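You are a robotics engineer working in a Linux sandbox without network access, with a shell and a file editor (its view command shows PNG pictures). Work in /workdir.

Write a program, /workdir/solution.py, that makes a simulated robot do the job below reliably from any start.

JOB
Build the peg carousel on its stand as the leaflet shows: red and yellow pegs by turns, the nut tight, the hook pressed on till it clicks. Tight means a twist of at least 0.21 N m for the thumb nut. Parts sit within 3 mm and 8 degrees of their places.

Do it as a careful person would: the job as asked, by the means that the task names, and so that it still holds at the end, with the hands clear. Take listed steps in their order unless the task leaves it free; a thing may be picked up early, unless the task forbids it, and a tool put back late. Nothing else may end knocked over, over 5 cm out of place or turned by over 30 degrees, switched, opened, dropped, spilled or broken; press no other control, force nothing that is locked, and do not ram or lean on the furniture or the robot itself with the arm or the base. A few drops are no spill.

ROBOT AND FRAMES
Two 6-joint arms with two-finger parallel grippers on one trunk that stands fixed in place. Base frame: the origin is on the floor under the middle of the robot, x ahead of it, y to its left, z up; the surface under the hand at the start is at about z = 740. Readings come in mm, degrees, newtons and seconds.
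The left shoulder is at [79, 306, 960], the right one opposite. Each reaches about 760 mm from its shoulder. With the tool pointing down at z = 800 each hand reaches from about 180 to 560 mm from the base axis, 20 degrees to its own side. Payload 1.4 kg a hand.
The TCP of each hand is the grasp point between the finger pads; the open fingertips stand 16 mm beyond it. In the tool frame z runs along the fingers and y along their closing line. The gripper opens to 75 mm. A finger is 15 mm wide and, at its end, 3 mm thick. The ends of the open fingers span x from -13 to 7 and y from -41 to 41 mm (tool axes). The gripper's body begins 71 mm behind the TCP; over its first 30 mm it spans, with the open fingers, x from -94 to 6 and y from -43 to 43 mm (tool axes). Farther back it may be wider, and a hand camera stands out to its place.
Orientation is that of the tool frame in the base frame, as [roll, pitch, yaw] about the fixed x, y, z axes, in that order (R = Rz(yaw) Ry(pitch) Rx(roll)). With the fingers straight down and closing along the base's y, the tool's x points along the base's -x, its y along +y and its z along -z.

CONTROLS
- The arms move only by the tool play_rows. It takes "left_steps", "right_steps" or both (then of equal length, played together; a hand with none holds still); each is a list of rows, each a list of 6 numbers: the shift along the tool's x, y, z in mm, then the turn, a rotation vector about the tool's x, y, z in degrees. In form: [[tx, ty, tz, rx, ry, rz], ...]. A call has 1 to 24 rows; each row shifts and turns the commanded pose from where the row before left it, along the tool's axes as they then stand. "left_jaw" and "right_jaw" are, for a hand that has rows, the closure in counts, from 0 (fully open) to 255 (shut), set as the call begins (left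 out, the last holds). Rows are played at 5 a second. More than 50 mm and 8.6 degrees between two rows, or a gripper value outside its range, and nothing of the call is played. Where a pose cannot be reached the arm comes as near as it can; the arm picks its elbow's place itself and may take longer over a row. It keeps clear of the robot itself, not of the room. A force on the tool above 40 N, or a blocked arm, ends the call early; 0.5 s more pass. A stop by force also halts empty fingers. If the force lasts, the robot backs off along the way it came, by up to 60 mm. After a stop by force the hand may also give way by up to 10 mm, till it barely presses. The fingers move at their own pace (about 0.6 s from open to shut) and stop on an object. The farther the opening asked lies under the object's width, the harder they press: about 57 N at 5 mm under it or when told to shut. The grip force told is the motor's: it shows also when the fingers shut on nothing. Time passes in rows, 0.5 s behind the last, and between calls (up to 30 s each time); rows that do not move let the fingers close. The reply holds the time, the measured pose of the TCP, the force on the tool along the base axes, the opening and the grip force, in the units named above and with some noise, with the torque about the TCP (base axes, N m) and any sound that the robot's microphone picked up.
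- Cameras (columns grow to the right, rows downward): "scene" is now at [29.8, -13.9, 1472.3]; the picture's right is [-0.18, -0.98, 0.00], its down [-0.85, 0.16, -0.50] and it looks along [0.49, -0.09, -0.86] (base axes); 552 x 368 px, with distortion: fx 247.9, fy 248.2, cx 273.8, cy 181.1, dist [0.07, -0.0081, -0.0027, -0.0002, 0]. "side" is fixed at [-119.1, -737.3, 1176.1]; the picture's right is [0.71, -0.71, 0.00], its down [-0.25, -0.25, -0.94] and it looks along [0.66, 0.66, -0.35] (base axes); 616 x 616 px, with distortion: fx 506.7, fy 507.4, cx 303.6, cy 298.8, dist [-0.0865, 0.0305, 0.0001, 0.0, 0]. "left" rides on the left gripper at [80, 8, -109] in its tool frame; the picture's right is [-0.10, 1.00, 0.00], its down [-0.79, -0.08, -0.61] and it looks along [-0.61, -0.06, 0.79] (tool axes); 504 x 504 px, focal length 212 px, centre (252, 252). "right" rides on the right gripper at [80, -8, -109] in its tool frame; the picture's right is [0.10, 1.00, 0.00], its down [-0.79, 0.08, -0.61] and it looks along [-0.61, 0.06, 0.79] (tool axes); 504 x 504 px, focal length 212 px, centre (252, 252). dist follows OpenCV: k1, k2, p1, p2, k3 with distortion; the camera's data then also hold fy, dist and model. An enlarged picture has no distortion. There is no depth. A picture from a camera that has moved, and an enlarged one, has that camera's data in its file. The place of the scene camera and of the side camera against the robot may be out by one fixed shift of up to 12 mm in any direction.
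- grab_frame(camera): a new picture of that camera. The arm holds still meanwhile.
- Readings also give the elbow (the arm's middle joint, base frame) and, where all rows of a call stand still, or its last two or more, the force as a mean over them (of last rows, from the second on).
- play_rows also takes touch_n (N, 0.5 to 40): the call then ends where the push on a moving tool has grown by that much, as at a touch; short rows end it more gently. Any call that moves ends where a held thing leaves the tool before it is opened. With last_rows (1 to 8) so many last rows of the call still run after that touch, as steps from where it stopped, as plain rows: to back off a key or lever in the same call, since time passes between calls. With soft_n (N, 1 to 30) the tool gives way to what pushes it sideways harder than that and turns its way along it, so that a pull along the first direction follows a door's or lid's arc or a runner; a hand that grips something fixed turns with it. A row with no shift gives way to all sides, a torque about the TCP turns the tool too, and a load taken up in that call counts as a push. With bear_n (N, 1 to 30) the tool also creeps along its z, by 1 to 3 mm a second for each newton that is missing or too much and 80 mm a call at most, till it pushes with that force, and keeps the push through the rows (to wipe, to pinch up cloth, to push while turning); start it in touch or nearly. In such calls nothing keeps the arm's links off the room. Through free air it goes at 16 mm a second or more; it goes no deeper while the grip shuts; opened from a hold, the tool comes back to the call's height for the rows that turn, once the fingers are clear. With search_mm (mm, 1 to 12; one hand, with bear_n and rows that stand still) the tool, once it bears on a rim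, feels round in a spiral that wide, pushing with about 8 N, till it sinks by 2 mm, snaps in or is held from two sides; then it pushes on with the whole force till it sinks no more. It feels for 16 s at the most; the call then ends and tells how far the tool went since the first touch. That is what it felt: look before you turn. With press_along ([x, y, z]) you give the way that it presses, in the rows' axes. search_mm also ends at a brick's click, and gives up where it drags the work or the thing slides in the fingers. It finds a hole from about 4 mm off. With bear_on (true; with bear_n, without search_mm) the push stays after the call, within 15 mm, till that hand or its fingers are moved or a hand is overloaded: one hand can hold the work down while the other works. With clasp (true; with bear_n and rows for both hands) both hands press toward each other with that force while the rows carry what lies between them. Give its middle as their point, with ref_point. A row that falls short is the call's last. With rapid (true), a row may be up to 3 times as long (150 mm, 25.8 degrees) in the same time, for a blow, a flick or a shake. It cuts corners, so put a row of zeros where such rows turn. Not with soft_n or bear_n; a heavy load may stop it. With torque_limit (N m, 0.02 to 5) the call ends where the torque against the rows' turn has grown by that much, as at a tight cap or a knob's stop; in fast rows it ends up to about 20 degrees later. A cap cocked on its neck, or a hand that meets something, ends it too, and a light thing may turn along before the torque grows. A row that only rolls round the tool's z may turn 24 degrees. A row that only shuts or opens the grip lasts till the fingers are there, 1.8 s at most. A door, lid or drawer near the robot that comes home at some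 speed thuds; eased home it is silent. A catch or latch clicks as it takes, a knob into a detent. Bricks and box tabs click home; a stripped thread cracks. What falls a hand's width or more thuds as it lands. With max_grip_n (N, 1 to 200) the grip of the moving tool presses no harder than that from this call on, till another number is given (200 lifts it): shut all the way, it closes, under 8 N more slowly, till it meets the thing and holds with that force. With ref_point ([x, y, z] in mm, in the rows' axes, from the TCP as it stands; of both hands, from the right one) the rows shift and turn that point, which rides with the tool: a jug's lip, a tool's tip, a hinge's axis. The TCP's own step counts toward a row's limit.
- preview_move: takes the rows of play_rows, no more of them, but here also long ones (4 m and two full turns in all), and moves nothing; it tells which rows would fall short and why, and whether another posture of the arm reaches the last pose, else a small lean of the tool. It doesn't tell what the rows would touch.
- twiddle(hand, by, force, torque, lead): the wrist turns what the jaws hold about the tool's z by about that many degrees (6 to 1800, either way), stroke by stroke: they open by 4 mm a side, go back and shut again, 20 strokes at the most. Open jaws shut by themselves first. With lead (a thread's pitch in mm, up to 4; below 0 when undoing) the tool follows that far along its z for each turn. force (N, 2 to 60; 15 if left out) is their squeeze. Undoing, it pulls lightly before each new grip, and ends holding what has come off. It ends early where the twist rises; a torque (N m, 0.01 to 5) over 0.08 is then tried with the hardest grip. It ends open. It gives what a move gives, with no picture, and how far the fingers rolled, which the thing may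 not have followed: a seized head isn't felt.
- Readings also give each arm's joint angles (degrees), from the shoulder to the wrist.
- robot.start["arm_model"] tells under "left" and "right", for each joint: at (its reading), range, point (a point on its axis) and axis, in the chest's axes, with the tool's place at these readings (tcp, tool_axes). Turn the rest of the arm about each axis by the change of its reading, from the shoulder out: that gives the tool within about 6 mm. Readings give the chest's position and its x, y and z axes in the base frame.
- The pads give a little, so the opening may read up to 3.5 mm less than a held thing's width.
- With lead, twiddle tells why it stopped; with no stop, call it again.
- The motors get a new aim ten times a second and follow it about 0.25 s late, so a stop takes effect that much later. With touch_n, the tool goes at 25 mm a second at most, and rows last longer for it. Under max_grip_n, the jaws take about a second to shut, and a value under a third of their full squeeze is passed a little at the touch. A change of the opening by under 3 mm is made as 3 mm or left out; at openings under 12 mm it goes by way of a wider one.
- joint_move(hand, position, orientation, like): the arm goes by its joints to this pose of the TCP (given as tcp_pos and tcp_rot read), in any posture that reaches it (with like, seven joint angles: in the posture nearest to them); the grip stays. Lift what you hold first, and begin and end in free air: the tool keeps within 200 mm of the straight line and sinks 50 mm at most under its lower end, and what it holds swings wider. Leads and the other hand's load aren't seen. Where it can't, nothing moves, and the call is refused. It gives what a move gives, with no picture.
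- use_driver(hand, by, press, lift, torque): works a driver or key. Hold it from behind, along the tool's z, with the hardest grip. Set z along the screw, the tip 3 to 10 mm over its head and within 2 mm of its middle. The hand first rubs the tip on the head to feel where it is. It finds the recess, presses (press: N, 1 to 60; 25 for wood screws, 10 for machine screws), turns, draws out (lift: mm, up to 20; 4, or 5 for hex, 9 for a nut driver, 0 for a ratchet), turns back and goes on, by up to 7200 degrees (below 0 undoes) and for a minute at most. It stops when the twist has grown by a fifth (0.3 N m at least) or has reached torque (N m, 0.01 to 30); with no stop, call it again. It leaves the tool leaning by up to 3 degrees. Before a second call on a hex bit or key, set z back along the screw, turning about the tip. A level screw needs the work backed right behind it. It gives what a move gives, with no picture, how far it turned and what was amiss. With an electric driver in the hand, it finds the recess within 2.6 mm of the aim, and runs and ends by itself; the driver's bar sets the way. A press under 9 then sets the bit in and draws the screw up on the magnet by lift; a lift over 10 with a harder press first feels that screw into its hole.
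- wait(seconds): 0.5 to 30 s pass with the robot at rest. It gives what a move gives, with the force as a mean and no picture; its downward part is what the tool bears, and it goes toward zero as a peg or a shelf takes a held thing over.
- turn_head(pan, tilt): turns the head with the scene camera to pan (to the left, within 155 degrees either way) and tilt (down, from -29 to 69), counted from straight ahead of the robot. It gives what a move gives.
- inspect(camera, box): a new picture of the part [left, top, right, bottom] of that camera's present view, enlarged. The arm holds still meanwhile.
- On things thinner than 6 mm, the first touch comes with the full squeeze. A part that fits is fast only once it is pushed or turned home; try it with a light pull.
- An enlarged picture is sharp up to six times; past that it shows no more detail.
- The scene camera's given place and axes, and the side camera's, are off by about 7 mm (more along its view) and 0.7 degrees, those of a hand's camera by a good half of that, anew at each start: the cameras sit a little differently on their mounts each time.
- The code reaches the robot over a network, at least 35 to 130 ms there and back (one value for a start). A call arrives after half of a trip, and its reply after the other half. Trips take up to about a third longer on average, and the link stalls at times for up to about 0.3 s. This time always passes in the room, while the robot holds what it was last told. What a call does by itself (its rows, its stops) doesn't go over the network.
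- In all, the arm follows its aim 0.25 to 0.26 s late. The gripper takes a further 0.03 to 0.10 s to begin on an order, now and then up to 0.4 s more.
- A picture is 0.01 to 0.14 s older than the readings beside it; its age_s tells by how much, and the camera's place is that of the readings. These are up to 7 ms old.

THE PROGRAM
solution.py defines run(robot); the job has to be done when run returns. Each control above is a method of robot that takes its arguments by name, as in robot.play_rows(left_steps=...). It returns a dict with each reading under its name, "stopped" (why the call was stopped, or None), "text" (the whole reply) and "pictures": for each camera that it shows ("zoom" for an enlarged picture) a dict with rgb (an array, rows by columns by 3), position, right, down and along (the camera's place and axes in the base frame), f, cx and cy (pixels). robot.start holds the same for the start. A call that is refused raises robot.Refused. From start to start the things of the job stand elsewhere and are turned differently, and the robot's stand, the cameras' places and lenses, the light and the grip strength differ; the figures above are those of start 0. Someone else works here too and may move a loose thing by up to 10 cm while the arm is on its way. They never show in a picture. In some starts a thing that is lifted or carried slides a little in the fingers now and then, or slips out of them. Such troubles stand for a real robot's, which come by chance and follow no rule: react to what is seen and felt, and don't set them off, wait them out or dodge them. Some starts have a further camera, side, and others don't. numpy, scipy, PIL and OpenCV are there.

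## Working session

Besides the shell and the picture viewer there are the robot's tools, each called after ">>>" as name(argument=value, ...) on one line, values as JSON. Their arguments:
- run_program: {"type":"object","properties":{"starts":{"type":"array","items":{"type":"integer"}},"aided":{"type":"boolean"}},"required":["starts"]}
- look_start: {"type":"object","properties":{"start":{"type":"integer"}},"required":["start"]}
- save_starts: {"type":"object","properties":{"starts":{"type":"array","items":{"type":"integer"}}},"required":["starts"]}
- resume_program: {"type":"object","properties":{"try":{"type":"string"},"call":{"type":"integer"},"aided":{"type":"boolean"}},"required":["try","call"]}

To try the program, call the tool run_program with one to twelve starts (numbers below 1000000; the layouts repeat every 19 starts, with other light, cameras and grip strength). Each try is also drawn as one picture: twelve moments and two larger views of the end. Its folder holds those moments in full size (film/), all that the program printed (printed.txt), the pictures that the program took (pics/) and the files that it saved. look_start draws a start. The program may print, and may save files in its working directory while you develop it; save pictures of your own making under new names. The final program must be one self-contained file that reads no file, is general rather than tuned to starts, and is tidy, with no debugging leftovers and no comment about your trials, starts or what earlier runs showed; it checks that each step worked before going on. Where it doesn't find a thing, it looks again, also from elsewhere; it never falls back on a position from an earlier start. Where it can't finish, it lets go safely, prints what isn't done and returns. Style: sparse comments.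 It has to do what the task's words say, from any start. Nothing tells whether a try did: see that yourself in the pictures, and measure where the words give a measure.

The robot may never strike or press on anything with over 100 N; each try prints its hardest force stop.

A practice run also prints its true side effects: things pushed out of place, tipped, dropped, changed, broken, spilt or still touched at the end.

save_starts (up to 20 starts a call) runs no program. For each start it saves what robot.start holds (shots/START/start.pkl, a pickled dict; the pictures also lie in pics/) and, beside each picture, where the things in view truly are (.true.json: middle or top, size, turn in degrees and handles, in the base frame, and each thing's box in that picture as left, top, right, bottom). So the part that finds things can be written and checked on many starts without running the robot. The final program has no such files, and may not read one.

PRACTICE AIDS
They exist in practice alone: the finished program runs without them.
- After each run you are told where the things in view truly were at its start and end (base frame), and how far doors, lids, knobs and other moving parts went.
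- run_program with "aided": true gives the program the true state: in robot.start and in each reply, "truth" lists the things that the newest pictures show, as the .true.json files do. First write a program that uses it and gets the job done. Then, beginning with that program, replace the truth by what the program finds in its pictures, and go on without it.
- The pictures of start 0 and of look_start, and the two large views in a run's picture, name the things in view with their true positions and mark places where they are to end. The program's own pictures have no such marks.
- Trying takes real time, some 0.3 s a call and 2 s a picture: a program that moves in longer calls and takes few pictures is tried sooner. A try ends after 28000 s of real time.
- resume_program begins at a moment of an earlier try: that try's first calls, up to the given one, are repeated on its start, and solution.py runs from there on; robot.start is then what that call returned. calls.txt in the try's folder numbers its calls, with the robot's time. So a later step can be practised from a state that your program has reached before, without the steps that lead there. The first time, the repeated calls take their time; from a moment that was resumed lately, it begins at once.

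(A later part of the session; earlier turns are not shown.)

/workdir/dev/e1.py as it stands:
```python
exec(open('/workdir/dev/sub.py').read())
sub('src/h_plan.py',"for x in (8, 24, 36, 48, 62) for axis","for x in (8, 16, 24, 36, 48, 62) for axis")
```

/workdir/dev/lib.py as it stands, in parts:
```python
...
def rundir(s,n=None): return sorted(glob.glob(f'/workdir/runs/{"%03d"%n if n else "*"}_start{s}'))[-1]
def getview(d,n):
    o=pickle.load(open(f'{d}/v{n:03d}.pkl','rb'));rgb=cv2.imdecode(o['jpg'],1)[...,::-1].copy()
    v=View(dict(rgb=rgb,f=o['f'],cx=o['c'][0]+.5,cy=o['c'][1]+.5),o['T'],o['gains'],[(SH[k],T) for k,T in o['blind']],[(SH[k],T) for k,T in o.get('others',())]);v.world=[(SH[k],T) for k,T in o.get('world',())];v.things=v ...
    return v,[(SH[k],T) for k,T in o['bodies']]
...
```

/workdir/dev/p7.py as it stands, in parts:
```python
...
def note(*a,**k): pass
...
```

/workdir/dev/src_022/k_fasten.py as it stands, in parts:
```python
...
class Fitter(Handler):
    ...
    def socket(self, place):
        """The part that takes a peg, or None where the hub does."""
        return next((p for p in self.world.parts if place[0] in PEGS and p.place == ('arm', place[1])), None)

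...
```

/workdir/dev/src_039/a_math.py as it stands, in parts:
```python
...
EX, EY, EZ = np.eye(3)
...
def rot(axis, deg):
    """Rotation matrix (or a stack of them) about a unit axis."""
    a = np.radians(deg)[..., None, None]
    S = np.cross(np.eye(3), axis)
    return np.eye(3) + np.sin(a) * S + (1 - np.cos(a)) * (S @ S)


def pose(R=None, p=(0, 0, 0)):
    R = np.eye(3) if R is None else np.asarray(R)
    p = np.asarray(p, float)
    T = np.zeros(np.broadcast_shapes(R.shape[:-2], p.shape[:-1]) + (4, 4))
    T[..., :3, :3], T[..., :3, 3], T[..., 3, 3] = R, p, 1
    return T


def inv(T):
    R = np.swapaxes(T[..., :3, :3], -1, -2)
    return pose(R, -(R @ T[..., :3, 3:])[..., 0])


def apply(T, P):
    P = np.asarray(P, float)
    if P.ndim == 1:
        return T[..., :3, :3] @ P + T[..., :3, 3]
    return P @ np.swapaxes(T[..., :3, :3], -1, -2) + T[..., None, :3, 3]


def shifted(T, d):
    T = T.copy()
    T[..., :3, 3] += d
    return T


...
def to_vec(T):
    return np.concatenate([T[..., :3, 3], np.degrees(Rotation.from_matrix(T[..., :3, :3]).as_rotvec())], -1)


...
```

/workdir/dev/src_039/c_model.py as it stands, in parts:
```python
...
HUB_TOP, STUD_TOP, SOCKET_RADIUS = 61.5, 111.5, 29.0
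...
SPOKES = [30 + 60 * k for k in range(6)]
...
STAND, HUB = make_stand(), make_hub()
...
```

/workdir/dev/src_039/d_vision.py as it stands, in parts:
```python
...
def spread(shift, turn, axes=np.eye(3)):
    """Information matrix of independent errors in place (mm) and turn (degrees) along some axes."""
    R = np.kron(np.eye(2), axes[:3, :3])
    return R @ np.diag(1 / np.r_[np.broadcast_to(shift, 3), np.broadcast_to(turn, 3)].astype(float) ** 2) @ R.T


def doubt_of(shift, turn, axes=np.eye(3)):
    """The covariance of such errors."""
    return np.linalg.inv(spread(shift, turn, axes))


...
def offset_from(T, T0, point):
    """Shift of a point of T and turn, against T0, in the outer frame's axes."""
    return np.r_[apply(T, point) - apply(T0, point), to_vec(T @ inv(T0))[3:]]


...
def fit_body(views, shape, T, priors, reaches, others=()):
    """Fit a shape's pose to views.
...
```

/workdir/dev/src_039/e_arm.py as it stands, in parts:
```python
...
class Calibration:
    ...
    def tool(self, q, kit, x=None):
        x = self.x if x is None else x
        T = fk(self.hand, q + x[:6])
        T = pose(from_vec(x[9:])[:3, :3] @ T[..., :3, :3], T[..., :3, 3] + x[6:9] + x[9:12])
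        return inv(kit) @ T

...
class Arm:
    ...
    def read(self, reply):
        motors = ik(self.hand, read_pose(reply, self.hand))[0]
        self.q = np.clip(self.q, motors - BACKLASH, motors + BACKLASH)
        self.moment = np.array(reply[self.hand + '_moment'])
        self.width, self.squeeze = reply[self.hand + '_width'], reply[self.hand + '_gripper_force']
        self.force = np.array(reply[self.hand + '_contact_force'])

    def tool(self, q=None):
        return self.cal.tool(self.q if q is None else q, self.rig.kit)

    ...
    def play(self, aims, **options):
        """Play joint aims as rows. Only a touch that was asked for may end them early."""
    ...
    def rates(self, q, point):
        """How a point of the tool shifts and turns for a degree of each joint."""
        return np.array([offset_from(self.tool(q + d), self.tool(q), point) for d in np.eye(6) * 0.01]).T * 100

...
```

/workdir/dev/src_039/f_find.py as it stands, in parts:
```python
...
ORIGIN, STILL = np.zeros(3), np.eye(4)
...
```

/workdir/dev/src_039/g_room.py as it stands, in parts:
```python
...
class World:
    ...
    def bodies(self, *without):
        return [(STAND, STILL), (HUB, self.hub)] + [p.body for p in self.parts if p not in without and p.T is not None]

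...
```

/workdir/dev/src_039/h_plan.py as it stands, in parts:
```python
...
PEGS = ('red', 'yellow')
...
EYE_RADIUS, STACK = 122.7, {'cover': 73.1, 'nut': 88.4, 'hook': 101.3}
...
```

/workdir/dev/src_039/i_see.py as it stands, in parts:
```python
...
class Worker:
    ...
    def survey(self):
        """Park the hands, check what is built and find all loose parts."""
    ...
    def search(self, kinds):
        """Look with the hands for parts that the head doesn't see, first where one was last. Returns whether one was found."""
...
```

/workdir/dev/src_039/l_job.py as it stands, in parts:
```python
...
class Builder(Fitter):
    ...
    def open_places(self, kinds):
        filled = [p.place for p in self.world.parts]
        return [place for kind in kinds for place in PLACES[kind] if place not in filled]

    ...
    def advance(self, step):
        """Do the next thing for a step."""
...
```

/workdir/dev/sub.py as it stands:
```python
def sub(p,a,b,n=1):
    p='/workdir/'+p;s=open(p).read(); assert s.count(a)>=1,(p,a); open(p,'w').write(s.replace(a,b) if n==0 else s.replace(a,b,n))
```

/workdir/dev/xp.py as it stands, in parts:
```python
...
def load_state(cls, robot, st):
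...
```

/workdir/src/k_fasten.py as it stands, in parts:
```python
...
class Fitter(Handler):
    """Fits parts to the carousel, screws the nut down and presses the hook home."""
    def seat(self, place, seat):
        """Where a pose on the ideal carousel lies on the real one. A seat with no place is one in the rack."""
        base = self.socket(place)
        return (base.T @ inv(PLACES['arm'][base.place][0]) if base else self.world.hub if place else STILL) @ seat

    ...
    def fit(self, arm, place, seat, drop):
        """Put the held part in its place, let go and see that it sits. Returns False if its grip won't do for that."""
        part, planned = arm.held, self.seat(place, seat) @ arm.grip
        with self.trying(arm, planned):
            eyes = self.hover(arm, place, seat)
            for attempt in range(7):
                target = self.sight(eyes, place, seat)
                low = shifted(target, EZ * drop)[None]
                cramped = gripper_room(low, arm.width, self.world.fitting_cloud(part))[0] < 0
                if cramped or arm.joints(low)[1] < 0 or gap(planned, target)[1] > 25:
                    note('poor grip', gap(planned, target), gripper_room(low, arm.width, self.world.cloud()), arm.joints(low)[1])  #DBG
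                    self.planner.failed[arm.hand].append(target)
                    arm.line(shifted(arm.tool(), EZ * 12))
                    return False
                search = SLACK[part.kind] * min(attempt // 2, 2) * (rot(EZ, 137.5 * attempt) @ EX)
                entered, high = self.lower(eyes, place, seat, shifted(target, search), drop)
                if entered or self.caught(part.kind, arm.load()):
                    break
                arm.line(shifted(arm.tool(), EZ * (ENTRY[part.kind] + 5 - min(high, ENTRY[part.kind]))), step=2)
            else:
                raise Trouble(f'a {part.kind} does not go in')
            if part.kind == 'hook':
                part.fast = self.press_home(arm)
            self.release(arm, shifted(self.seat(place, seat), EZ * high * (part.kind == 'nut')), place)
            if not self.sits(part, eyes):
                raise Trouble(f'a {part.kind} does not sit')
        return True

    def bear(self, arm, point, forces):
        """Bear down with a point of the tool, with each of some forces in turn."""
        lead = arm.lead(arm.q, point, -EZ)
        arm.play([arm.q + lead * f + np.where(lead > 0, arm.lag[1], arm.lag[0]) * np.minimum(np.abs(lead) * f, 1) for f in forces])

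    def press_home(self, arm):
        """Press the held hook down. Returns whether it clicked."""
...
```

```bash
cd /workdir && sed -n 60,300p src/i_see.py
```

```text
        counts = np.ceil((high - low - tile) / (tile - 15)).astype(int) + 1
        corners = [np.linspace(a, b, n).astype(int) for a, b, n in zip(low, high - tile, counts)]
        tiles = [self.rig.picture('scene', [x, y, x + tile[0], y + tile[1]]) for x in corners[0] for y in corners[1]]
        others = self.world.bodies()[2:] if self.world else []
        view = View(mosaic(wide, tiles), self.scene.T, self.scene.gains, things=others)
        white_balance(view)
        for anew in (False, True):
            if anew:
                view.T = inv(find_kit(wide)) @ camera_pose(wide)
            support = fit_camera(view, [(STAND, STILL)], others, inv(view.T)[:3, 3], [(view.T, spread(8, 1))], [10, 6, 3, 2, 2])[1]
            note('scene', '%.2f' % support)  #DBG
            if support > 0.5:
                break
        self.scene = view
        return view

    def follow_kit(self):
        """Take note if the head sees that the kit's board has been shifted."""
        corners, head = rectangle(MAT_X, MAT_Y, 0), inv(self.rig.kit) @ self.head
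        rays = apply(inv(self.scene.T), corners) @ head[:3, :3].T
        seen = head[:3, 3] - rays * head[2, 3] / rays[:, 2:]
        note('board', (seen - corners)[:, :2].ravel())  #DBG
        if np.linalg.norm(seen - corners, axis=1).max() > 3:
            a, b = corners - corners.mean(0), seen - seen.mean(0)
            R = rot(EZ, np.degrees(np.arctan2(np.cross(a, b)[:, 2].sum(), (a * b).sum())))
            self.rig.kit = self.rig.kit @ pose(R, seen.mean(0) - R @ corners.mean(0))
            self.world.move_kit(self.rig.kit)
            for arm in self.arms.values():
                arm.cal.P[6:8, 6:8] += np.diag([25.0, 25.0])

    def survey(self):
        """Park the hands, check what is built and find all loose parts."""
        for arm in self.arms.values():
            self.park(arm)
        view = self.scene_view()
        if self.world is None:
            self.world, self.head = World(self.rig.kit, find_clutter(view)), self.rig.kit @ view.T
            self.planner = Planner(self.arms, self.world)
        self.follow_kit()
        world = self.world
        others = [b for b in world.built() if b[0] is not HUB]
        T, _, support = fit_body([view], HUB, world.hub, [(STILL, spread([1.5, 1.5, 0.05], [0.05, 0.05, 4]))], [8, 4, 2], others)
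        note('hub', to_vec(T), support)  #DBG
        if support[0] > 0.4:
            world.move_hub(T)
        doubtful = [p for p in world.parts if p.place and not p.fast and not self.shows(view, p)]
        before, world.parts = [p for p in world.parts if not p.place], [p for p in world.parts if p.place]
        self.find_loose(view, before)
        if doubtful:
            for part in doubtful:
                self.check(part)
            before += [p for p in doubtful if not p.place]
            world.parts = [p for p in world.parts if p.place]
            self.find_loose(view, before)
        note('survey', [(p.kind, p.centre.round().tolist(), len(p.rivals)) for p in world.parts if not p.place], view=view, bodies=world.bodies())  #DBG

    def find_loose(self, view, before):
        world, hidden = self.world, out_of_bounds(view, self.world.clutter)
        believed = [p for p in before if p.T is not None and not any(same_pose(p.kind, p.T, T) for T in self.duds[p.kind])]
        # A part that lies up on the carousel is easily taken for one on the mat behind it.
        world.parts += [p for p in believed if p.centre[2] > HUB_TOP - 5 and self.shows(view, p)]
        for kind, count in COUNTS.items():
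            old, count = [p for p in before if p.kind == kind and p not in world.parts], count - sum(p.kind == kind for p in world.parts)
            found = find_parts(view, kind, count, world.bodies(), hidden, [p.lay for p in old], self.duds[kind])
            for part in found:
                part.moves = max((p.moves for p in old if np.linalg.norm(apply(p.lay, p.shape.centre) - part.centre) < 25), default=0)
            # What the head doesn't see may be hidden, and is taken to be there till a hand has looked.
            unseen = [p for p in old if p in believed and all(np.linalg.norm(p.centre - new.centre) > 25 for new in found)]
            world.parts += (found + unseen)[:count]
        self.last_seen = before + self.last_seen

    def peek(self, spot):
        """Bring a hand to where it looks at a spot. Returns that hand, or None."""
        arm = self.arms[HANDS[int(apply(self.rig.kit, spot)[1] < 0)]]
        for tilt, roll in itertools.product((-15, 0, 15, 30), self.rng.permutation([-50, 0, 50])):
            q = self.outlook(arm, spot, 220, tilt, roll)
            if q is not None:
                self.park(self.other(arm))
                arm.jaw(75)
                self.travel(arm, q)
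                self.look(arm)
                return arm
        return None

    def search(self, kinds):
        """Look with the hands for parts that the head doesn't see, first where one was last. Returns whether one was found."""
        world = self.world
        spots = [apply(p.lay, p.shape.centre) for p in self.last_seen if p.kind in kinds]
        vacant = [spot for n, spot in enumerate(spots) if all(np.linalg.norm(spot - other) > 40 for other in spots[:n])]
        for spot in vacant[:3] + list(self.rng.permutation(SEARCH_SPOTS)):
            arm = self.peek(spot)
            if not arm:
                continue
            view = self.hand_view(arm, [92, 92, 412, 412])
            hidden = out_of_bounds(view, world.clutter)
            found = [part for kind in kinds for part in
                     find_parts(view, kind, COUNTS[kind] - sum(p.kind == kind for p in world.parts), world.bodies(), hidden,
                                [p.lay for p in self.last_seen if p.kind == kind][:6], self.duds[kind])
                     if balanced(*part.body, world.bodies())]
            note('search', spot.round(), [(p.kind, p.centre.round().tolist()) for p in found], view=view, bodies=[p.body for p in found])  #DBG
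            if found:
                world.parts += found
                return True
        for kind in kinds:
            self.duds[kind].clear()
        return False

    def shows(self, view, part):
        """Whether the head sees a part in its place."""
        T, _, support = fit_body([view], part.shape, part.T, [(part.T, spread(1.5, 3))], [5, 2.5], self.world.bodies(part))
        off = np.linalg.norm(view.pixel(apply(T, part.shape.corners)) - view.pixel(apply(part.T, part.shape.corners)), axis=1).max()
        note('shows', part.place, '%.1f px' % off, support)  #DBG
        return support[0] > 0.45 and off < 5

    def check(self, part):
        """Look at a built part with both hands."""
        eyes, across = [], ORIGIN
        for arm in self.arms.values():
            if self.watch(arm, apply(part.T, SKINS[part.shape][::20]), self.world.bodies(part), across):
                eyes.append(arm)
                across = part.centre - (arm.tool() @ arm.mount)[:3, 3]
        self.sits(part, eyes)
        for arm in eyes:
            self.park(arm)

    def caught(self, kind, T):
        """Whether the stud has hold of a part at a pose, so that lifting it would take the carousel along."""
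        x, y, z = apply(inv(self.world.hub), T[:3, 3])
        return np.hypot(x, y) < 6 and (kind == 'nut' or kind == 'hook' and self.rig.clicks > 0) and -4 < z - STACK[kind] < 13

    def sits(self, part, eyes):
        """Whether a part sits in its place, as some hands see it. If not, it counts as loose again."""
        views = self.anchored(eyes, part.place, apply(part.T, part.shape.corners), [part.body], part)
        support, T, _ = self.locate(views, part.shape, part.T, doubt_of([1.5, 1.5, 2.5], 3), lambda _: self.world.bodies(part))
        off = offset_from(T, part.T, part.shape.centre)
        if part.kind not in ('arm', *PEGS):
            off[5] = 0
        note('sits', part.place, '%.2f' % support, off, views=views, bodies=[(part.shape, T)])  #DBG
        play = 1.4 if part.kind in (*PEGS, 'hook', 'nut') else 1.0
        if support > 0.5 and np.linalg.norm(off[:3]) < 2.0 * play and np.linalg.norm(off[3:]) < 5 * play:
            return True
        if self.caught(part.kind, T) and (support > 0.5 or part.fast):
            return True
        part.place, part.fast = None, False
        if support > 0.5:
            part.T = part.lay = T
        return False

    def socket(self, place):
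        """The part that takes a peg, or None."""
        return next((p for p in self.world.parts if place and place[0] in PEGS and p.place == ('arm', place[1])), None)

    def anchored(self, eyes, place, points, hiding, *without):
        """Enlarged views of some points and of what bears a place, with their cameras put right against that."""
        world, base = self.world, self.socket(place)
        if not place:
            return [self.zoom(arm, round_about(points, 10)) for arm in eyes]
        if base:
            shape, T, doubt = base.shape, base.T, doubt_of([0.7, 1.0, 0.4], [0.4, 0.4, 1.0], base.T)
        else:
            shape, T, doubt = HUB, world.hub, doubt_of([0.8, 0.8, 0.1], [0.1, 0.1, 2.0])
        views = [self.zoom(arm, round_about(np.r_[points, apply(T, shape.corners)], 6)) for arm in eyes]
        hiding = hiding + [b for b in world.bodies(base, *without) if b[0] is not HUB or base]
        support, X, fits = self.locate(views, shape, T, doubt, lambda _: hiding, 1.3)
        note('anchor', '%.2f' % support, offset_from(X, T, shape.centre), *[('%.2f %.1f' % f[1:], offset_from(f[0], X, shape.centre)[:3]) for f in fits])  #DBG
        if support > 0.4:
            for view, (seen, met, shown) in zip(views, fits):
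                if met > 0.42 and shown > 0.3:
                    view.T = X @ inv(seen) @ view.T
            if base:
                base.T = X
            else:
                world.move_hub(X)
        return views

    def locate(self, views, shape, T, doubt, hiding, error=0.25):
        """The pose near T that suits all views best. Returns its edge support, the pose and each view's own fit."""
        views, best = [view.shaded(shape.solids[0].colour) for view in views], (-NEVER, 0.0, T, [])
        for attempt in range(14 * bool(views)):
            jolt = self.rng.multivariate_normal(np.zeros(6), doubt) * (attempt >= len(views)) * (1 + attempt / 10)
            first = attempt % len(views)
            X, fits = fuse(views[first:] + views[:first], shape, T, doubt * (1 + 2 * jolt.any()),
                           nudged(T, jolt, apply(T, shape.centre)), hiding, error)
            fits, off = [fits[view] for view in views], offset_from(X, T, shape.centre)
            support, shown = np.array([fit[1:] for fit in fits]).T
            worth = shown @ (support - 0.4) - 0.004 * off @ np.linalg.solve(doubt, off)
            if worth > best[0] + 0.02:
                best = (worth, shown @ support / max(shown.sum(), 0.5), X, fits)
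                weakest = support[shown > 0.3].min(initial=1)
            if weakest > 0.75 - attempt / 60:
                break
        return best[1:]

    def refit(self, part, views, info):
        """Fit a part's pose anew, if the views show it well enough."""
        views, px = [view.shaded(COLOURS[part.kind]) for view in views], window(views[-1], part.centre, 1)[2]
        T, _, support = fit_body(views, part.shape, part.T, [(part.T, info)],
                                 np.clip(np.array([4, 2, 1]) * px, 2.5, 20), self.world.bodies(part))
        note('refit', part.kind, support, offset_from(T, part.T, part.shape.centre), view=views[-1], bodies=[(part.shape, T)])  #DBG
        if support[0] > 0.4:
            part.T = T
        return support[0] > 0.4

    # ---- hand cameras

    def hand_view(self, arm, box=None):
        other, held = self.other(arm), [(a.held.shape, a.load()) for a in self.arms.values() if a.held]
        return View(self.rig.picture(arm.hand, box), arm.tool() @ arm.mount, arm.gains, gripper_bodies(inv(arm.mount), arm.width),
                    gripper_bodies(other.tool(), other.width) + [(CAMERA, other.tool())], self.world.bodies() + held)

    def zoom(self, arm, points):
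        """An enlarged picture of some points."""
        f, middle, full = arm.lens
        C = apply(inv(arm.tool() @ arm.mount), points)
        uv = np.clip(f * C[:, :2] / np.maximum(C[:, 2:], 1) + middle, 0, full)
        size = int(np.clip(np.ptp(uv, axis=0).max() + 8, full / 5, full))
        corner = np.clip((uv.min(0) + uv.max(0) - size) / 2, 0, full - size).astype(int)
        return self.hand_view(arm, [*corner, *(corner + size)])

    def look(self, arm):
        """Find where a hand truly is from the stand in its picture. Returns whether enough of that was in view."""
        kit, world = self.rig.kit, self.world
        covariance = arm.cal.expect(arm.q, kit)
        view = self.hand_view(arm)
        arm.gains = white_balance(view)
        expected, sigma, tcp = view.T, np.sqrt(np.diag(covariance)), inv(arm.mount)[:3, 3]
        doubt = view.f * (np.linalg.norm(sigma[:3]) / 200 + np.radians(np.linalg.norm(sigma[3:])))
        reaches = [r for r in (22, 14, 9) if r < 2 * doubt] + [6, 4, 2.5]
        other, best = self.other(arm), (0.0, 0.0, None, None)
        blind = list(view.blind)  #DBG
        hiding = [p.body for p in world.loose()] + ([(other.held.shape, other.load())] if other.held else [])
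        view.blind += [(arm.held.shape, inv(arm.grip @ arm.mount))] if arm.held else []
        for attempt in range(16):
            if attempt in (1, 5):
                covariance = arm.cal.expect(arm.q, kit, 2.0 if attempt == 1 else 4.0)
                reaches = [16, 10, 6, 4, 2.5] if attempt == 1 else [28, 18, 12, 6, 4, 2.5]
            jolt = self.rng.multivariate_normal(np.zeros(6), covariance) * (attempt > 1) * (1 + 0.05 * attempt)
            view.T = nudged(expected, jolt, arm.tool()[:3, 3])
            info, support, count = fit_camera(view, world.built(), hiding, tcp, [(expected, np.linalg.inv(covariance))], reaches)
            off = offset_from(view.T, expected, tcp)
            worth = support - 0.003 * max(off @ np.linalg.solve(covariance, off) - 12, 0)
```

```bash
cd /workdir && grep -nE " (enter|down|socket|anchor\w*|sits|release\w*) " runs/039_start114/out.txt | tail -n 42 | cut -c1-230; sed -n '/def release/,/^    def [a-z_]*(/p' src/j_skill.py
```

```text
635:924 1533s enter ('hook', 0) left 0.6 q2 49 [0.93 0.36] [-0.54  0.04  0.5 ] [ 0.18 -0.78  0.68] [ 0.45 -0.35  0.97 -0.54  0.83  0.04] [-7.4 -2.8 -1.5] 
636:925 1535s down [ 0.35  0.28  1.45  0.04 -0.16  0.12] [5.5 1.5 2.6] 
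641:933 1543s anchor 0.71 [ 0.18  0.01  0.   -0.    0.   -0.04] ('0.94 0.7', array([ 0.2 , -0.18,  0.4 ])) ('0.54 0.9', array([ 0.42,  0.29, -0.08])) 
642:933 1543s sits ('hook', 0) 0.78 [ 0.64  0.38  0.2  -0.62  1.06  0.  ]  [v256] [v257]
669:971 1603s anchor 0.78 [-0.13 -0.9  -0.05  0.26  0.03  1.36] ('0.78 1.0', array([ 0.73, -1.63, -1.29])) ('0.77 1.0', array([-0.45, -0.48,  0.59])) 
671:975 1607s anchor 0.73 [-0.08 -0.19  0.02  0.01  0.03  0.11] ('0.74 1.0', array([ 0.4 , -1.42, -0.83])) ('0.72 1.0', array([-0.32, -0.11,  0.56])) 
673:975 1607s enter ('yellow', 210) left 0.4 q2 87 [0.95 0.32] [0.25 0.26 0.14] [-0.63 -0.94 42.74] [-0.47 -1.11 42.47 -0.27  0.08  0.28] [-1.1  0.8  2. ] 
674:976 1610s down [-0.85 -0.42  5.69 -0.1   0.18  0.13] [0.9 0.6 0.7] 
675:980 1613s anchor 0.78 [-0.05 -0.09  0.01 -0.01 -0.    0.13] ('0.72 1.0', array([ 0.8 , -1.36, -1.13])) ('0.83 1.0', array([-0.65, -0.27,  0.85])) 
676:980 1613s sits ('yellow', 210) 0.95 [ 0.01 -0.82 -0.59  0.16 -0.06 -0.33]  [v270] [v271]
697:1009 1658s anchor 0.68 [-0.42 -0.5   0.   -0.06 -0.04  0.93] ('0.57 1.0', array([-0.46,  0.44, -0.17])) ('0.78 1.0', array([-0.81, -0.67,  0.64])) 
699:1016 1665s anchor 0.59 [-0.37 -0.26 -0.04 -0.06 -0.04  0.2 ] ('0.53 1.0', array([-0.36,  0.95, -0.22])) ('0.65 1.0', array([-1.17, -0.18,  0.56])) 
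701:1016 1665s enter ('red', 150) left 0.5 q2 72 [0.84 0.55] [-0.35 -0.28  0.06] [-0.22 -0.56 44.2 ] [-0.12 -0.6  44.35 -0.12 -0.28  0.08] [ 0.2 -0.6  1.4] 
702:1017 1670s down [-1.24  0.3   5.53  0.12  0.19 -0.1 ] [-0.2 -0.1  0.4] 
703:1021 1673s anchor 0.72 [-0.21 -0.33  0.01  0.06  0.04  0.38] ('0.65 1.0', array([-0.15, -0.64, -0.68])) ('0.80 1.0', array([-0.76, -0.24,  0.98])) 
704:1021 1673s sits ('red', 150) 0.88 [-0.57 -0.28 -0.15 -0.03  0.05  0.32]  [v283] [v284]
725:1046 1716s anchor 0.68 [ 0.04  0.2  -0.24 -0.1   0.17  0.37] ('0.70 1.0', array([-0.11, -0.09, -0.22])) ('0.65 1.0', array([ 0.81, -0.  , -1.15])) 
727:1056 1724s anchor 0.75 [-0.19  0.04 -0.1  -0.02  0.04 -0.05] ('0.72 1.0', array([-0.49, -0.17, -0.58])) ('0.78 1.0', array([ 0.78, -0.09, -0.95])) 
729:1056 1724s enter ('yellow', 90) left 0.8 q2 55 [0.84 0.54] [-0.66 -0.38 -0.72] [ 0.    0.42 46.02] [ 0.43  0.51 45.8   0.28 -0.28 -0.29] [ 0.9 -0.4  1.9] 
730:1059 1728s anchor 0.63 [-0.01  0.01 -0.03 -0.05 -0.02  0.01] ('0.68 1.0', array([-0.18, -0.13, -0.32])) ('0.58 1.0', array([ 0.41, -0.05, -0.15])) 
732:1059 1728s down [-0.22  0.07 14.    0.01  0.57  0.03] [-0.8 -0.2  1.3] 
733:1063 1732s anchor 0.82 [ 0.06  0.04 -0.01  0.02  0.05 -0.04] ('0.79 1.0', array([-0.3 ,  0.01,  0.03])) ('0.85 1.0', array([ 1.05,  0.04, -0.43])) 
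734:1063 1732s sits ('yellow', 90) 0.97 [ 0.24  0.31 -0.3   0.44  0.13 -0.43]  [v298] [v299]
755:1090 1777s anchor 0.53 [-0.15 -0.13 -0.03  0.08  0.09 -0.  ] ('0.56 1.0', array([-0.71, -0.36, -0.55])) ('0.50 1.0', array([0.42, 0.22, 0.09])) 
758:1106 1791s anchor 0.56 [-0.37 -0.21 -0.09  0.18  0.18 -0.34] ('0.61 1.0', array([-0.45, -0.44, -0.65])) ('0.51 1.0', array([ 0.56,  0.65, -0.09])) 
760:1106 1791s enter ('yellow', 330) left 3.4 q2 39 [0.98 0.2 ] [-1.18 -0.34 -4.12] [-1.34  0.89 44.81] [-0.62  0.93 45.14  0.19 -0.05  0.23] [ 2.1  0.1 -0.3] 
761:1109 1795s anchor 0.61 [-0.27  0.06  0.04 -0.28 -0.03  0.08] ('0.61 1.0', array([-0.6 , -0.58, -0.42])) ('0.61 1.0', array([0.77, 1.48, 0.17])) 
763:1109 1795s down [ 0.74 -0.14 13.84  0.4   0.06 -0.13] [ 0.8 -0.5  1. ] 
764:1113 1800s anchor 0.65 [-0.03 -0.1   0.02 -0.12 -0.07  0.11] ('0.70 1.0', array([-0.64, -0.62, -0.46])) ('0.59 1.0', array([1.02, 1.06, 0.21])) 
765:1113 1800s sits ('yellow', 330) 0.83 [ 0.77 -0.4  -0.16 -0.18 -0.16 -0.13]  [v313] [v314]
786:1140 1842s anchor 0.79 [ 0.52 -0.08 -0.08 -0.05  0.    1.05] ('0.82 1.0', array([ 0.4 , -0.01, -0.89])) ('0.76 1.0', array([ 1.3 , -0.39, -1.17])) 
788:1150 1851s anchor 0.79 [ 0.2  -0.06 -0.08  0.02 -0.02  0.19] ('0.84 1.0', array([ 0.3 , -0.3 , -0.68])) ('0.75 1.0', array([ 0.67, -0.18, -1.14])) 
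790:1150 1851s enter ('red', 270) left 0.3 q2 64 [0.99 0.15] [-0.12 -0.24 -0.32] [-0.11 -0.05 44.61] [ 0.34 -0.1  44.72  0.04 -0.45 -0.36] [ 0.5 -0.1  1.2] 
791:1151 1854s down [ 0.26  0.13 13.44  0.05 -0.25 -0.22] [-1.2 -0.3  1.7] 
792:1155 1858s anchor 0.81 [ 0.09 -0.04 -0.08  0.01 -0.01  0.08] ('0.82 1.0', array([ 0.21,  0.01, -0.43])) ('0.81 1.0', array([ 0.61, -0.11, -1.28])) 
793:1155 1858s sits ('red', 270) 0.91 [ 0.62 -0.41 -0.66 -0.18  0.06  0.52]  [v326] [v327]
847:1244 2024s anchor 0.58 [-0.36  0.65 -0.13  0.12 -0.19  1.16] ('0.71 1.0', array([-0.47,  0.48, -0.48])) ('0.44 1.0', array([ 0.4 , -0.19, -0.04])) 
849:1254 2033s anchor 0.57 [-0.4   0.13 -0.15 -0.14  0.19  0.56] ('0.69 1.0', array([-0.09,  0.23, -0.16])) ('0.45 1.0', array([-0.06, -0.63, -0.44])) 
851:1254 2033s enter ('red', 30) left 0.6 q2 45 [ 0.88 -0.47] [-0.4  -0.1  -0.74] [ 0.29 -0.47 44.71] [ 1.5  -0.68 45.6  -0.17 -0.38 -0.53] [-1.2  1.1  2.1] 
852:1255 2037s down [-0.09  0.81 11.85  0.26  0.08  0.04] [-4.9  0.5  2. ] 
853:1259 2040s anchor 0.53 [ 0.09 -0.02 -0.07 -0.12 -0.09  0.04] ('0.63 1.0', array([-0.12,  0.13, -0.27])) ('0.42 1.0', array([ 0.48, -0.57,  0.  ])) 
854:1259 2040s sits ('red', 30) 0.71 [-1.12 -0.88  0.68 -0.19 -0.5   0.15]  [v357] [v358]
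    def release(self, arm, T, place=None):
        part = arm.held
        arm.jaw(arm.width + 9)
        part.T, part.lay, part.place, part.passed, arm.held = T, T, place, False, None
        arm.line(backed(arm.tool(), LOOK_BACK - 10), step=7)

    def put_down(self, arm, target):
```

```bash
cd /workdir && cat dev/xp.py dev/full.py dev/mk.sh; grep -nE " survey | sits \('(red|yellow|hook)" runs/039_start118/out.txt | cut -c1-60; ls runs/039_start118 | grep state | tail -n 12 | tr '\n' ' '; sed -n 100,130p src/h_plan.py
```

```text
import pickle, traceback
np.set_printoptions(precision=2, suppress=True, linewidth=200)
_T0, LIMIT = time.time(), 9999
_LOG = {'f': None, 'n': 0, 'rig': None}


def note(*a, view=None, bodies=(), views=()):
    if _LOG['f'] is None:
        _LOG['f'] = open('out.txt', 'w')
    tag = ''
    for view in [view] * (view is not None) + list(views):
        _LOG['n'] += 1
        tag += ' [v%03d]' % _LOG['n']
        im = np.clip(view.rgb, 0, 255).astype(np.uint8)[..., ::-1].copy()
        names = {id(s): k for k, s in dict(SHAPES, STAND=STAND, HUB=HUB, PALM=PALM, F1=FINGERS[1], F0=FINGERS[-1], CAMERA=CAMERA).items()}
        pickle.dump(dict(jpg=cv2.imencode('.jpg', im, [1, 96])[1], f=view.f, c=view.c, T=view.T, gains=view.gains,
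                         blind=[(names[id(s)], T) for s, T in view.blind], others=[(names[id(s)], T) for s, T in view.others],
                         world=[(names[id(s)], T) for s, T in _LOG['w'].world.bodies()] if _LOG['w'].world else [], bodies=[(names[id(s)], T) for s, T in bodies]),
                    open('v%03d.pkl' % _LOG['n'], 'wb'))
    rig = _LOG['rig']
    print('%d %.0fs' % (rig.count, getattr(rig, 'last', {}).get('time_s', 0)) if rig else '', *a, tag, file=_LOG['f'], flush=True)


_call = Rig.call


def _counted(self, name, **k):
    _LOG['rig'] = self
    self.count = getattr(self, 'count', 0) + 1
    t0 = time.time()
    r = _call(self, name, **k)
    if 'c' not in _LOG:
        _LOG['c'] = open('calls.pkl', 'wb')
    pickle.dump(dict(n=self.count, name=name, k=k, t0=t0, t1=time.time(), aim={h: a.aim for h, a in self.arms.items()},
                     r={a: b for a, b in r.items() if a != 'pictures'}), _LOG['c'])
    _LOG['c'].flush()
    if 'left_tcp_pos' in r:
        self.last = r
    odd = [l for l in r.get('text', '').split('\n') if any(x in l.lower() for x in ('sound', 'click', 'thud', 'short', 'crack', 'hear'))]
    if r.get('stopped') or odd:
        note('!!', name, r.get('stopped'), odd)
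    return r


Rig.call = _counted


def save_state(w):
    st = dict(kit=w.rig.kit, frame=w.frame, scene=(w.scene.T, w.scene.gains), hub=w.world.hub, clutter=[s.points for s in w.world.clutter[:-1]],
              parts=[dict((k, v) for k, v in p.__dict__.items() if k != 'shape') for p in w.world.parts], count=w.rig.count, failed=w.planner.failed,
              reply={k: v for k, v in w.rig.last.items() if k != 'pictures'},
              extra={k: v for k, v in w.__dict__.items() if isinstance(v, (int, float, bool, str, set, np.ndarray))},
              duds=w.duds, last_seen=None,
              arms={h: dict(cal=a.cal.__dict__, held=w.world.parts.index(a.held) if a.held else None,
                            rest={k: v for k, v in a.__dict__.items() if k not in ('cal', 'held', 'rig')}) for h, a in w.arms.items()})
    pickle.dump(st, open('state%04d.pkl' % w.rig.count, 'wb'))
    note('STATE', w.rig.count, 'real %.0f' % (time.time() - _T0))
    if time.time() - _T0 > LIMIT:
        raise TimeoutError


def load_state(cls, robot, st):
    class Fake:
        Refused = robot.Refused if robot else Trouble
        start = dict(st['reply'], pictures={h: dict(right=EX, down=EY, along=EZ, position=ORIGIN, f=1, cx=1, cy=1, rgb=np.zeros((2, 2, 3))) for h in HANDS + ('scene',)})
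    w = cls(Fake)
    w.rig.robot, w.rig.kit, w.frame, w.rig.count, w.rig.last = robot, st['kit'], st['frame'], st['count'], st['reply']
    w.__dict__.update(st['extra'])
    w.scene = type('S', (), dict(T=st['scene'][0], gains=st['scene'][1]))
    w.world = World(st['kit'], [Solid(p, PLAIN) for p in st['clutter']])
    w.world.hub = st['hub']
    w.head = st['kit'] @ w.scene.T if w.head is None else w.head
    w.planner = Planner(w.arms, w.world)
    w.planner.failed, w.duds = st['failed'], st.get('duds', w.duds)
    _LOG['w'] = w
    for d in st['parts']:
        p = Part(d['kind'], STILL)
        p.__dict__.update(d)
        w.world.parts.append(p)
    for h, d in st['arms'].items():
        a = w.arms[h]
        a.__dict__.update(d['rest'])
        a.cal.__dict__.update(d['cal'])
        a.held = None if d['held'] is None else w.world.parts[d['held']]
    _LOG['rig'] = w.rig
    return w


def run(robot):
    global LIMIT
    LIMIT = @LIMIT@
    try:
        if 'STATE' in globals():
            w = load_state(Builder, robot, STATE)
        else:
            w = _LOG['w'] = Builder(robot)
            w.begin()
        w.build()
    except Exception:
        note(traceback.format_exc())
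    note('UNDONE', w.undone())
    print('UNDONE', w.undone())
#!/bin/bash
# [LIMIT=s] mk.sh exp.py [state.pkl]: build solution.py from src + experiment
cd /workdir; cat src/[a-l]_*.py dev/xp.py $1 | sed "s/@LIMIT@/${LIMIT:-6000}/" > solution.py
if [ -n "$2" ]; then python3 -c "
import base64,sys
print('STATE = pickle.loads(__import__(\"base64\").b64decode(%r))' % base64.b64encode(open('$2','rb').read()))" >> solution.py; fi
python3 -m py_compile solution.py
4:17 9s survey [('cover', [56.0, -317.0, 8.0], 1), ('hook', 
308:407 701s survey [('cover', [57.0, -317.0, 8.0], 0), ('ho
527:788 1244s sits ('hook', 0) 0.88 [-0.04  0.08  0.53 -0.41
534:805 1259s survey [('red', [-16.0, -198.0, 32.0], 0), ('r
561:841 1309s sits ('yellow', 210) 0.92 [ 0.12 -0.87 -0.51  
589:878 1361s sits ('red', 270) 0.95 [-0.37 -0.9  -0.55 -0.0
617:923 1422s sits ('yellow', 330) 0.81 [ 0.45 -0.26 -0.2   
646:965 1480s sits ('yellow', 90) 0.98 [ 0.09  0.45 -0.32 -0
674:1003 1528s sits ('red', 150) 0.93 [-0.55 -0.51 -0.22 -0.
740:1086 1665s sits ('red', 30) 0.78 [-0.33  0.9  -0.33  0.2
753:1103 1683s survey []  [v310]
state0732.pkl state0788.pkl state0805.pkl state0841.pkl state0878.pkl state0923.pkl state0965.pkl state1003.pkl state1015.pkl state1050.pkl state1086.pkl state1103.pkl 

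def places(kind):
    """The places of a kind of part on the hub: a name and the poses that count as the same."""
    def spun(p, step, phase=0):
        return pose(rot(EZ, np.arange(0.0, 360, step) + phase), p)

    if kind == 'arm':
        return {('arm', a): spun(rot(EZ, a) @ [SOCKET_RADIUS, 0, HUB_TOP], 360, a) for a in SPOKES}
    if kind in PEGS:
        return {(kind, a): spun(rot(EZ, a) @ [EYE_RADIUS, 0, HUB_TOP + 8], 180, a) for a in SPOKES[kind == 'yellow'::2]}
    return {(kind, 0): spun([0, 0, STACK[kind]], 20)}


PEGS = ('red', 'yellow')
STEPS = (('arm',), ('cover',), ('nut',), ('hook',), PEGS)
EYE_RADIUS, STACK = 122.7, {'cover': 73.1, 'nut': 88.4, 'hook': 101.3}
HOVER = {'arm': 22.0, 'red': 64.0, 'yellow': 64.0, 'cover': 50.0, 'nut': 35.0, 'hook': 26.0}
PLACES = {kind: places(kind) for kind in SHAPES}
# A peg may slide the last bit into its eye by itself.
DROPS = {kind: (0.0, 5.0, 11.0) if kind in PEGS else (0.0,) for kind in SHAPES}


def carousel(kind):
    """The cloud of what may be built by the time a kind of part has its turn."""
    last = next(n for n, step in enumerate(STEPS) if kind in step)
    kinds = [k for step in STEPS[:last + 1] for k in step if k != kind or len(PLACES[k]) > 1]
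    return cloud_of([(SHAPES[k], poses[0]) for k in kinds for poses in PLACES[k].values()], 1.0)


CAROUSELS = {kind: carousel(kind) for kind in SHAPES}
```

```bash
cd /workdir && cat > dev/tr1.py <<'E'


def measure(self):
    self.survey()
    view, world = self.scene, self.world
    out = {}
    for p in world.parts:
        if p.place and p.kind == 'arm':
            X, _, support = fit_body([view], p.shape, p.T, [(p.T, np.linalg.inv(doubt_of([.5, .6, .2], [.3, .2, 2.5], p.T)))], [6, 4, 2.5], world.bodies(p))
            if support[0] > 0.5:
                p.T = X
            out[p.place[1]] = apply(inv(world.hub) @ X, [93.7, 0, 8]) @ rot(EZ, p.place[1]) @ EY
    note('MEASURE hub %.1f' % (np.radians(to_vec(world.hub)[5]) * 123), np.array([out[a] for a in SPOKES]))
    self.rel = out


_lower = Fitter.lower


def lower2(self, eyes, place, seat, target, drop):
    r = _lower(self, eyes, place, seat, target, drop)
    if r[0] and place and place[0] in PEGS:
        arm = eyes[-1]
        point, d = apply(inv(arm.grip), (0, 0, -drop - 4)), self.rel[place[1]]
        way = -np.sign(d) * (rot(EZ, place[1]) @ EY)
        T0, q0 = arm.tool(), arm.q.copy()
        lead = arm.lead(q0, point, way)
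        note('PUSH', place, 'd %.1f' % d, 'compliance %.2f' % (arm.rates(q0, point)[:3] @ lead @ way), 'start', offset_from(T0, shifted(target, EZ * drop), point)[:3] @ way)
        log = []
        for f in np.r_[np.arange(0.0, 3, 0.2), np.arange(3, 9, 0.3)]:
            arm.play([q0 + lead * f + np.where(lead > 0, arm.lag[1], arm.lag[0]) * np.minimum(np.abs(lead) * f / 0.3, 1)])
            off = offset_from(arm.tool(), T0, point)[:3]
            log.append('%.1f:%.1f' % (f, off @ way))
            if off @ way > abs(d) + 1:
                break
        note('RAMP', ' '.join(log), 'end', off, arm.force)
    return r


Fitter.lower = lower2


def run(robot):
    global LIMIT
    LIMIT = 99999
    try:
        w = load_state(Builder, robot, STATE)
        measure(w)
        for _ in range(12):
            step = w.step()
            if not step:
                break
            n = len(w.open_places(PEGS))
            w.advance(step)
            if len(w.open_places(PEGS)) < n:
                measure(w)
    except Exception:
        note(traceback.format_exc())
E
dev/mk.sh dev/tr1.py runs/039_start118/state0805.pkl; sed -n 800,808p runs/039_start118/calls.txt | cut -c1-100
```

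```text
800 1259.4 s inspect
801 1259.4 s inspect
802 1259.5 s inspect
803 1259.5 s inspect
804 1259.6 s inspect
805 1259.7 s inspect
806 1266.7 s play_rows
807 1272.1 s play_rows
808 1274.8 s play_rows
```

>>> resume_program(try="039_start118", call=805)

```text
start 118: the program ran to its end; ended at 1541 s after 239 calls; force stops 0; side effects: none; picture: runs/040_start118/film.png
truly, at the start (base frame, mm): carousel arm middle [388.0, 225.0, 755.0], turned -98.0 degrees; carousel arm middle [642.0, 404.0, 752.0], turned -3.0 degrees; carousel arm middle [436.0, 184.0, 755.0], turned 91.0 degrees; carousel arm middle [605.0, 161.0, 755.0], turned 63.0 degrees; carousel arm middle [504.0, 364.0, 762.0], turned -57.0 degrees; carousel arm middle [386.0, 408.0, 755.0], turned 178.0 degrees; hub cover middle [565.0, -266.0, 757.0], turned 50.0 degrees; red hanging peg middle [494.0, -148.0, 781.0], turned -29.0 degrees; red hanging peg middle [455.0, -220.0, 787.0], turned -90.0 degrees; red hanging peg middle [455.0, -270.0, 787.0], turned -90.0 degrees; yellow hanging peg middle [400.0, -184.0, 786.0], turned 90.0 degrees; yellow hanging peg middle [385.0, -220.0, 787.0], turned -90.0 degrees; yellow hanging peg middle [370.0, -333.0, 781.0], turned -99.0 degrees; thumb nut middle [569.0, -40.0, 754.0], turned 88.0 degrees; swivel hook middle [530.0, -94.0, 756.0], turned -66.0 degrees
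truly, at the end (base frame, mm): carousel arm middle [576.0, 8.0, 811.0], turned -33.0 degrees; carousel arm middle [441.0, 12.0, 811.0], turned -151.0 degrees; carousel arm middle [578.0, 89.0, 811.0], turned 30.0 degrees; carousel arm middle [442.0, 90.0, 811.0], turned 150.0 degrees; carousel arm middle [507.0, -29.0, 811.0], turned -92.0 degrees; carousel arm middle [511.0, 129.0, 811.0], turned 90.0 degrees; hub cover middle [510.0, 50.0, 830.0], turned 49.0 degrees; red hanging peg middle [506.0, -73.0, 800.0], turned 87.0 degrees; red hanging peg middle [455.0, -220.0, 787.0], turned -90.0 degrees; red hanging peg middle [455.0, -270.0, 787.0], turned -90.0 degrees; yellow hanging peg middle [614.0, -17.0, 800.0], turned 148.0 degrees; yellow hanging peg middle [511.0, 174.0, 800.0], turned -90.0 degrees; yellow hanging peg middle [401.0, -10.0, 800.0], turned -150.0 degrees; thumb nut middle [510.0, 50.0, 843.0], turned 44.0 degrees; swivel hook middle [510.0, 50.0, 891.0], turned 148.0 degrees; carousel hub middle [510.0, 50.0, 828.0], turned -92.0 degrees
```

```bash
cd /workdir; grep -E "MEASURE|PUSH|RAMP|Trace|Error|Trouble" runs/040_start118/out.txt | cut -c1-520
```

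```text
818 1259s MEASURE hub -2.8 [ 2.37  2.71  2.86  0.83 -2.61  1.53] 
846 1304s PUSH ('yellow', 210) d 0.8 compliance 6.61 start 0.16175264104582177 
851 1308s RAMP 0.0:-0.2 0.2:-0.0 0.4:1.1 0.6:1.8 0.8:2.3 end [-1.01  2.02  0.08] [ 0.6 -0.8  1. ] 
872 1325s MEASURE hub -2.7 [ 2.6   2.77  2.94  0.6  -2.75  1.59] 
904 1374s PUSH ('red', 270) d -2.7 compliance 9.05 start -0.7281170991646934 
911 1379s RAMP 0.0:0.0 0.2:1.1 0.4:1.5 0.6:1.8 0.8:1.8 1.0:2.4 1.2:4.3 end [4.29 0.6  1.07] [ 2.1  1.1 -0.7] 
932 1399s MEASURE hub -1.3 [ 2.95  3.26  3.17  0.85 -1.42  2.02] 
965 1455s PUSH ('yellow', 90) d 3.3 compliance 8.35 start -0.3035365608728603 
974 1462s RAMP 0.0:-0.4 0.2:0.3 0.4:1.0 0.6:1.2 0.8:1.5 1.0:3.2 1.2:3.6 1.4:4.1 1.6:4.3 end [ 4.27 -0.27  2.27] [ 5.3 -0.2 -1.2] 
995 1483s MEASURE hub -2.9 [ 2.65  2.21  2.95  0.66 -1.62  1.73] 
1033 1532s PUSH ('yellow', 330) d 1.7 compliance 6.62 start 1.3359734329652324 
1040 1538s RAMP 0.0:0.5 0.2:0.8 0.4:0.9 0.6:1.5 0.8:1.9 1.0:2.4 1.2:4.1 end [-2.43 -3.32 -3.11] [-7.  -1.4 -0.3] 
1044 1541s Traceback (most recent call last):
    raise Trouble(f'a {part.kind} does not sit')
<run_path>.Trouble: a yellow does not sit
```

```bash
cd /workdir && export OMP_NUM_THREADS=1; cat > dev/a3.py <<'E'
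exec(open('/workdir/dev/lib.py').read())
import re
for s in sys.argv[2:]:
    d=rundir(s,int(sys.argv[1])); print('==',s)
    L=[l for l in open(d+'/out.txt') if ' survey ' in l]
    for line in (L[0],L[-2],L[-1]):
        v,b=getview(d,int(re.search(r'\[v(\d+)\]',line).group(1)))
        hub=b[1][1]; others=[x for x in b if x[0] is not HUB]
        out=[]
        for y0 in (-3,-1.5,0,1.5):
            T,info,sup=fit_body([v],HUB,pose(rot(EZ,y0)),[(STILL, spread([1.5, 1.5, 0.05], [0.05, 0.05, 4]))],[8,4,2],others)
            out.append(to_vec(T)[5])
        print(line.split()[1].rjust(6),'log %.2f'%to_vec(hub)[5],np.round(out,2),to_vec(T)[:2].round(2),'sd',np.sqrt(np.diag(np.linalg.inv(info)))[[0,1,5]].round(2),np.round(sup,2))
E
python3 dev/a3.py 39 110 113 114 116 118 119 2>&1 | cut -c1-150; sed -n '/^def fit_body/,/^def /p' src/d_vision.py
```

```text
== 110
    9s log -0.22 [-0.21 -0.21 -0.21 -0.22] [0.43 0.04] sd [0.29 0.21 0.58] [  0.93   1.12 158.  ]
 1487s log -1.03 [-0.97 -0.96 -0.97 -0.97] [0.43 0.2 ] sd [0.52 0.62 1.4 ] [ 0.8   0.76 41.  ]
 1945s log -0.77 [-0.66 -0.68 -0.68 -0.67] [0.44 0.14] sd [0.54 0.64 1.41] [ 0.8   0.78 40.  ]
== 113
    9s log 0.12 [0.09 0.11 0.09 0.09] [ 0.53 -0.18] sd [0.31 0.2  0.58] [  0.99   1.   171.  ]
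 1370s log -1.42 [-1.36 -1.36 -1.38 -1.36] [0.57 0.04] sd [0.46 0.57 1.2 ] [ 1.    0.88 38.  ]
 1846s log -1.30 [-1.3  -1.32 -1.3  -1.31] [ 0.53 -0.01] sd [0.47 0.56 1.2 ] [ 0.99  0.88 38.  ]
== 114
    9s log 0.12 [0.12 0.14 0.12 0.14] [ 0.21 -0.03] sd [0.28 0.22 0.6 ] [  0.94   1.19 167.  ]
 1564s log -1.24 [-1.21 -1.21 -1.22 -1.21] [0.56 0.14] sd [0.52 0.56 1.41] [ 0.95  0.73 38.  ]
 2059s log -1.22 [-1.22 -1.21 -1.22 -1.22] [0.54 0.12] sd [0.52 0.55 1.38] [ 0.95  0.73 38.  ]
== 116
    9s log 0.06 [0.02 0.03 0.02 0.02] [ 0.26 -0.01] sd [0.27 0.2  0.54] [  0.96   1.2  171.  ]
 1378s log -1.24 [-1.25 -1.25 -1.25 -1.25] [0.41 0.08] sd [0.49 0.54 1.24] [ 0.97  0.92 38.  ]
 1854s log -1.34 [-1.33 -1.34 -1.33 -1.33] [0.42 0.13] sd [0.5  0.53 1.26] [ 0.99  0.85 39.  ]
== 118
    9s log -0.19 [-0.23 -0.22 -0.22 -0.22] [0.41 0.01] sd [0.3  0.2  0.57] [  0.96   1.17 170.  ]
 1259s log -1.25 [-1.19 -1.19 -1.19 -1.21] [0.52 0.06] sd [0.47 0.49 1.27] [ 1.    0.87 38.  ]
 1683s log -1.24 [-1.14 -1.13 -1.11 -1.14] [0.51 0.03] sd [0.48 0.5  1.28] [ 0.98  0.87 38.  ]
== 119
    9s log 0.02 [0.02 0.02 0.02 0.02] [0.07 0.09] sd [0.25 0.22 0.57] [  0.94   1.23 145.  ]
 1197s log -1.12 [-1.02 -1.01 -1.02 -1.01] [0.34 0.16] sd [0.5  0.65 1.37] [ 0.77  0.89 34.  ]
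 1593s log -1.01 [-0.93 -0.93 -0.93 -0.91] [0.35 0.16] sd [0.5  0.68 1.42] [ 0.78  0.91 32.  ]
def fit_body(views, shape, T, priors, reaches, others=()):
    """Fit a shape's pose to views.

    Returns the pose, its information matrix, and the support of outline and inner edges with the outline's length."""
    for reach in reaches:
        found = [Matches(v, shape, T, visible_edges(v, shape, T, others, 300), reach) for v in views]
        T, H = solve_pose(lambda X: [(m, inv(m.view.T) @ X, m.view.T, 1) for m in found],
                          T, shape.centre, priors, scales_for(reach), 3.0)
    tally = sum(m.tally(inv(m.view.T) @ T) for m in found)
    return T, H, np.r_[tally[1:] / max(tally[0], 12), tally[0]]


def fuse(views, shape, T, doubt, start, hiding, error):
```

```bash
cd /workdir && python3 - <<'E'
exec(open('/workdir/dev/sub.py').read())
sub('src/k_fasten.py',"""                part.fast = self.press_home(arm)
""","""                part.fast = self.press_home(arm)
            elif self.socket(place):
                self.true_up(arm, place, seat, high)
""")
sub('src/k_fasten.py',"""    def bear(self, arm, point, forces):
""","""    def true_up(self, arm, place, seat, high):
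        \"\"\"Push a peg that is in its eye sideways to its place, as the arm that bears it has play in the hub.\"\"\"
        base, goal = self.socket(place), shifted(self.world.hub @ seat, EZ * high) @ arm.grip
        point, across = apply(inv(arm.grip), -EZ * (high + 4)), rot(EZ, place[1]) @ EY

        def aside(T):
            return offset_from(arm.tool(), T, point)[:3] @ across

        side, start = np.sign(aside(goal)), aside(goal)
        log = [offset_from(arm.tool(), goal, point)[:3] @ rot(EZ, place[1])]  #DBG
        for _ in range(12):
            if side * aside(goal) < 0.9:
                break
            arm.line(goal, free=False)
            log.append(offset_from(arm.tool(), goal, point)[:3] @ rot(EZ, place[1]))  #DBG
        slip = aside(self.seat(place, seat) @ arm.grip)
        note('true', place, 'eye %.1f' % (aside(goal) - slip), *[e.round(1) for e in log], arm.force)  #DBG
        base.T = base.T @ pose(rot(EZ, np.degrees(slip / (EYE_RADIUS - SOCKET_RADIUS))))

    def bear(self, arm, point, forces):
""")
sub('src/k_fasten.py',"side, start = np.sign(aside(goal)), aside(goal)","side = np.sign(aside(goal))")
E
LIMIT=7000 dev/mk.sh dev/full.py runs/039_start118/state0805.pkl
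```

```text
(no output)
```

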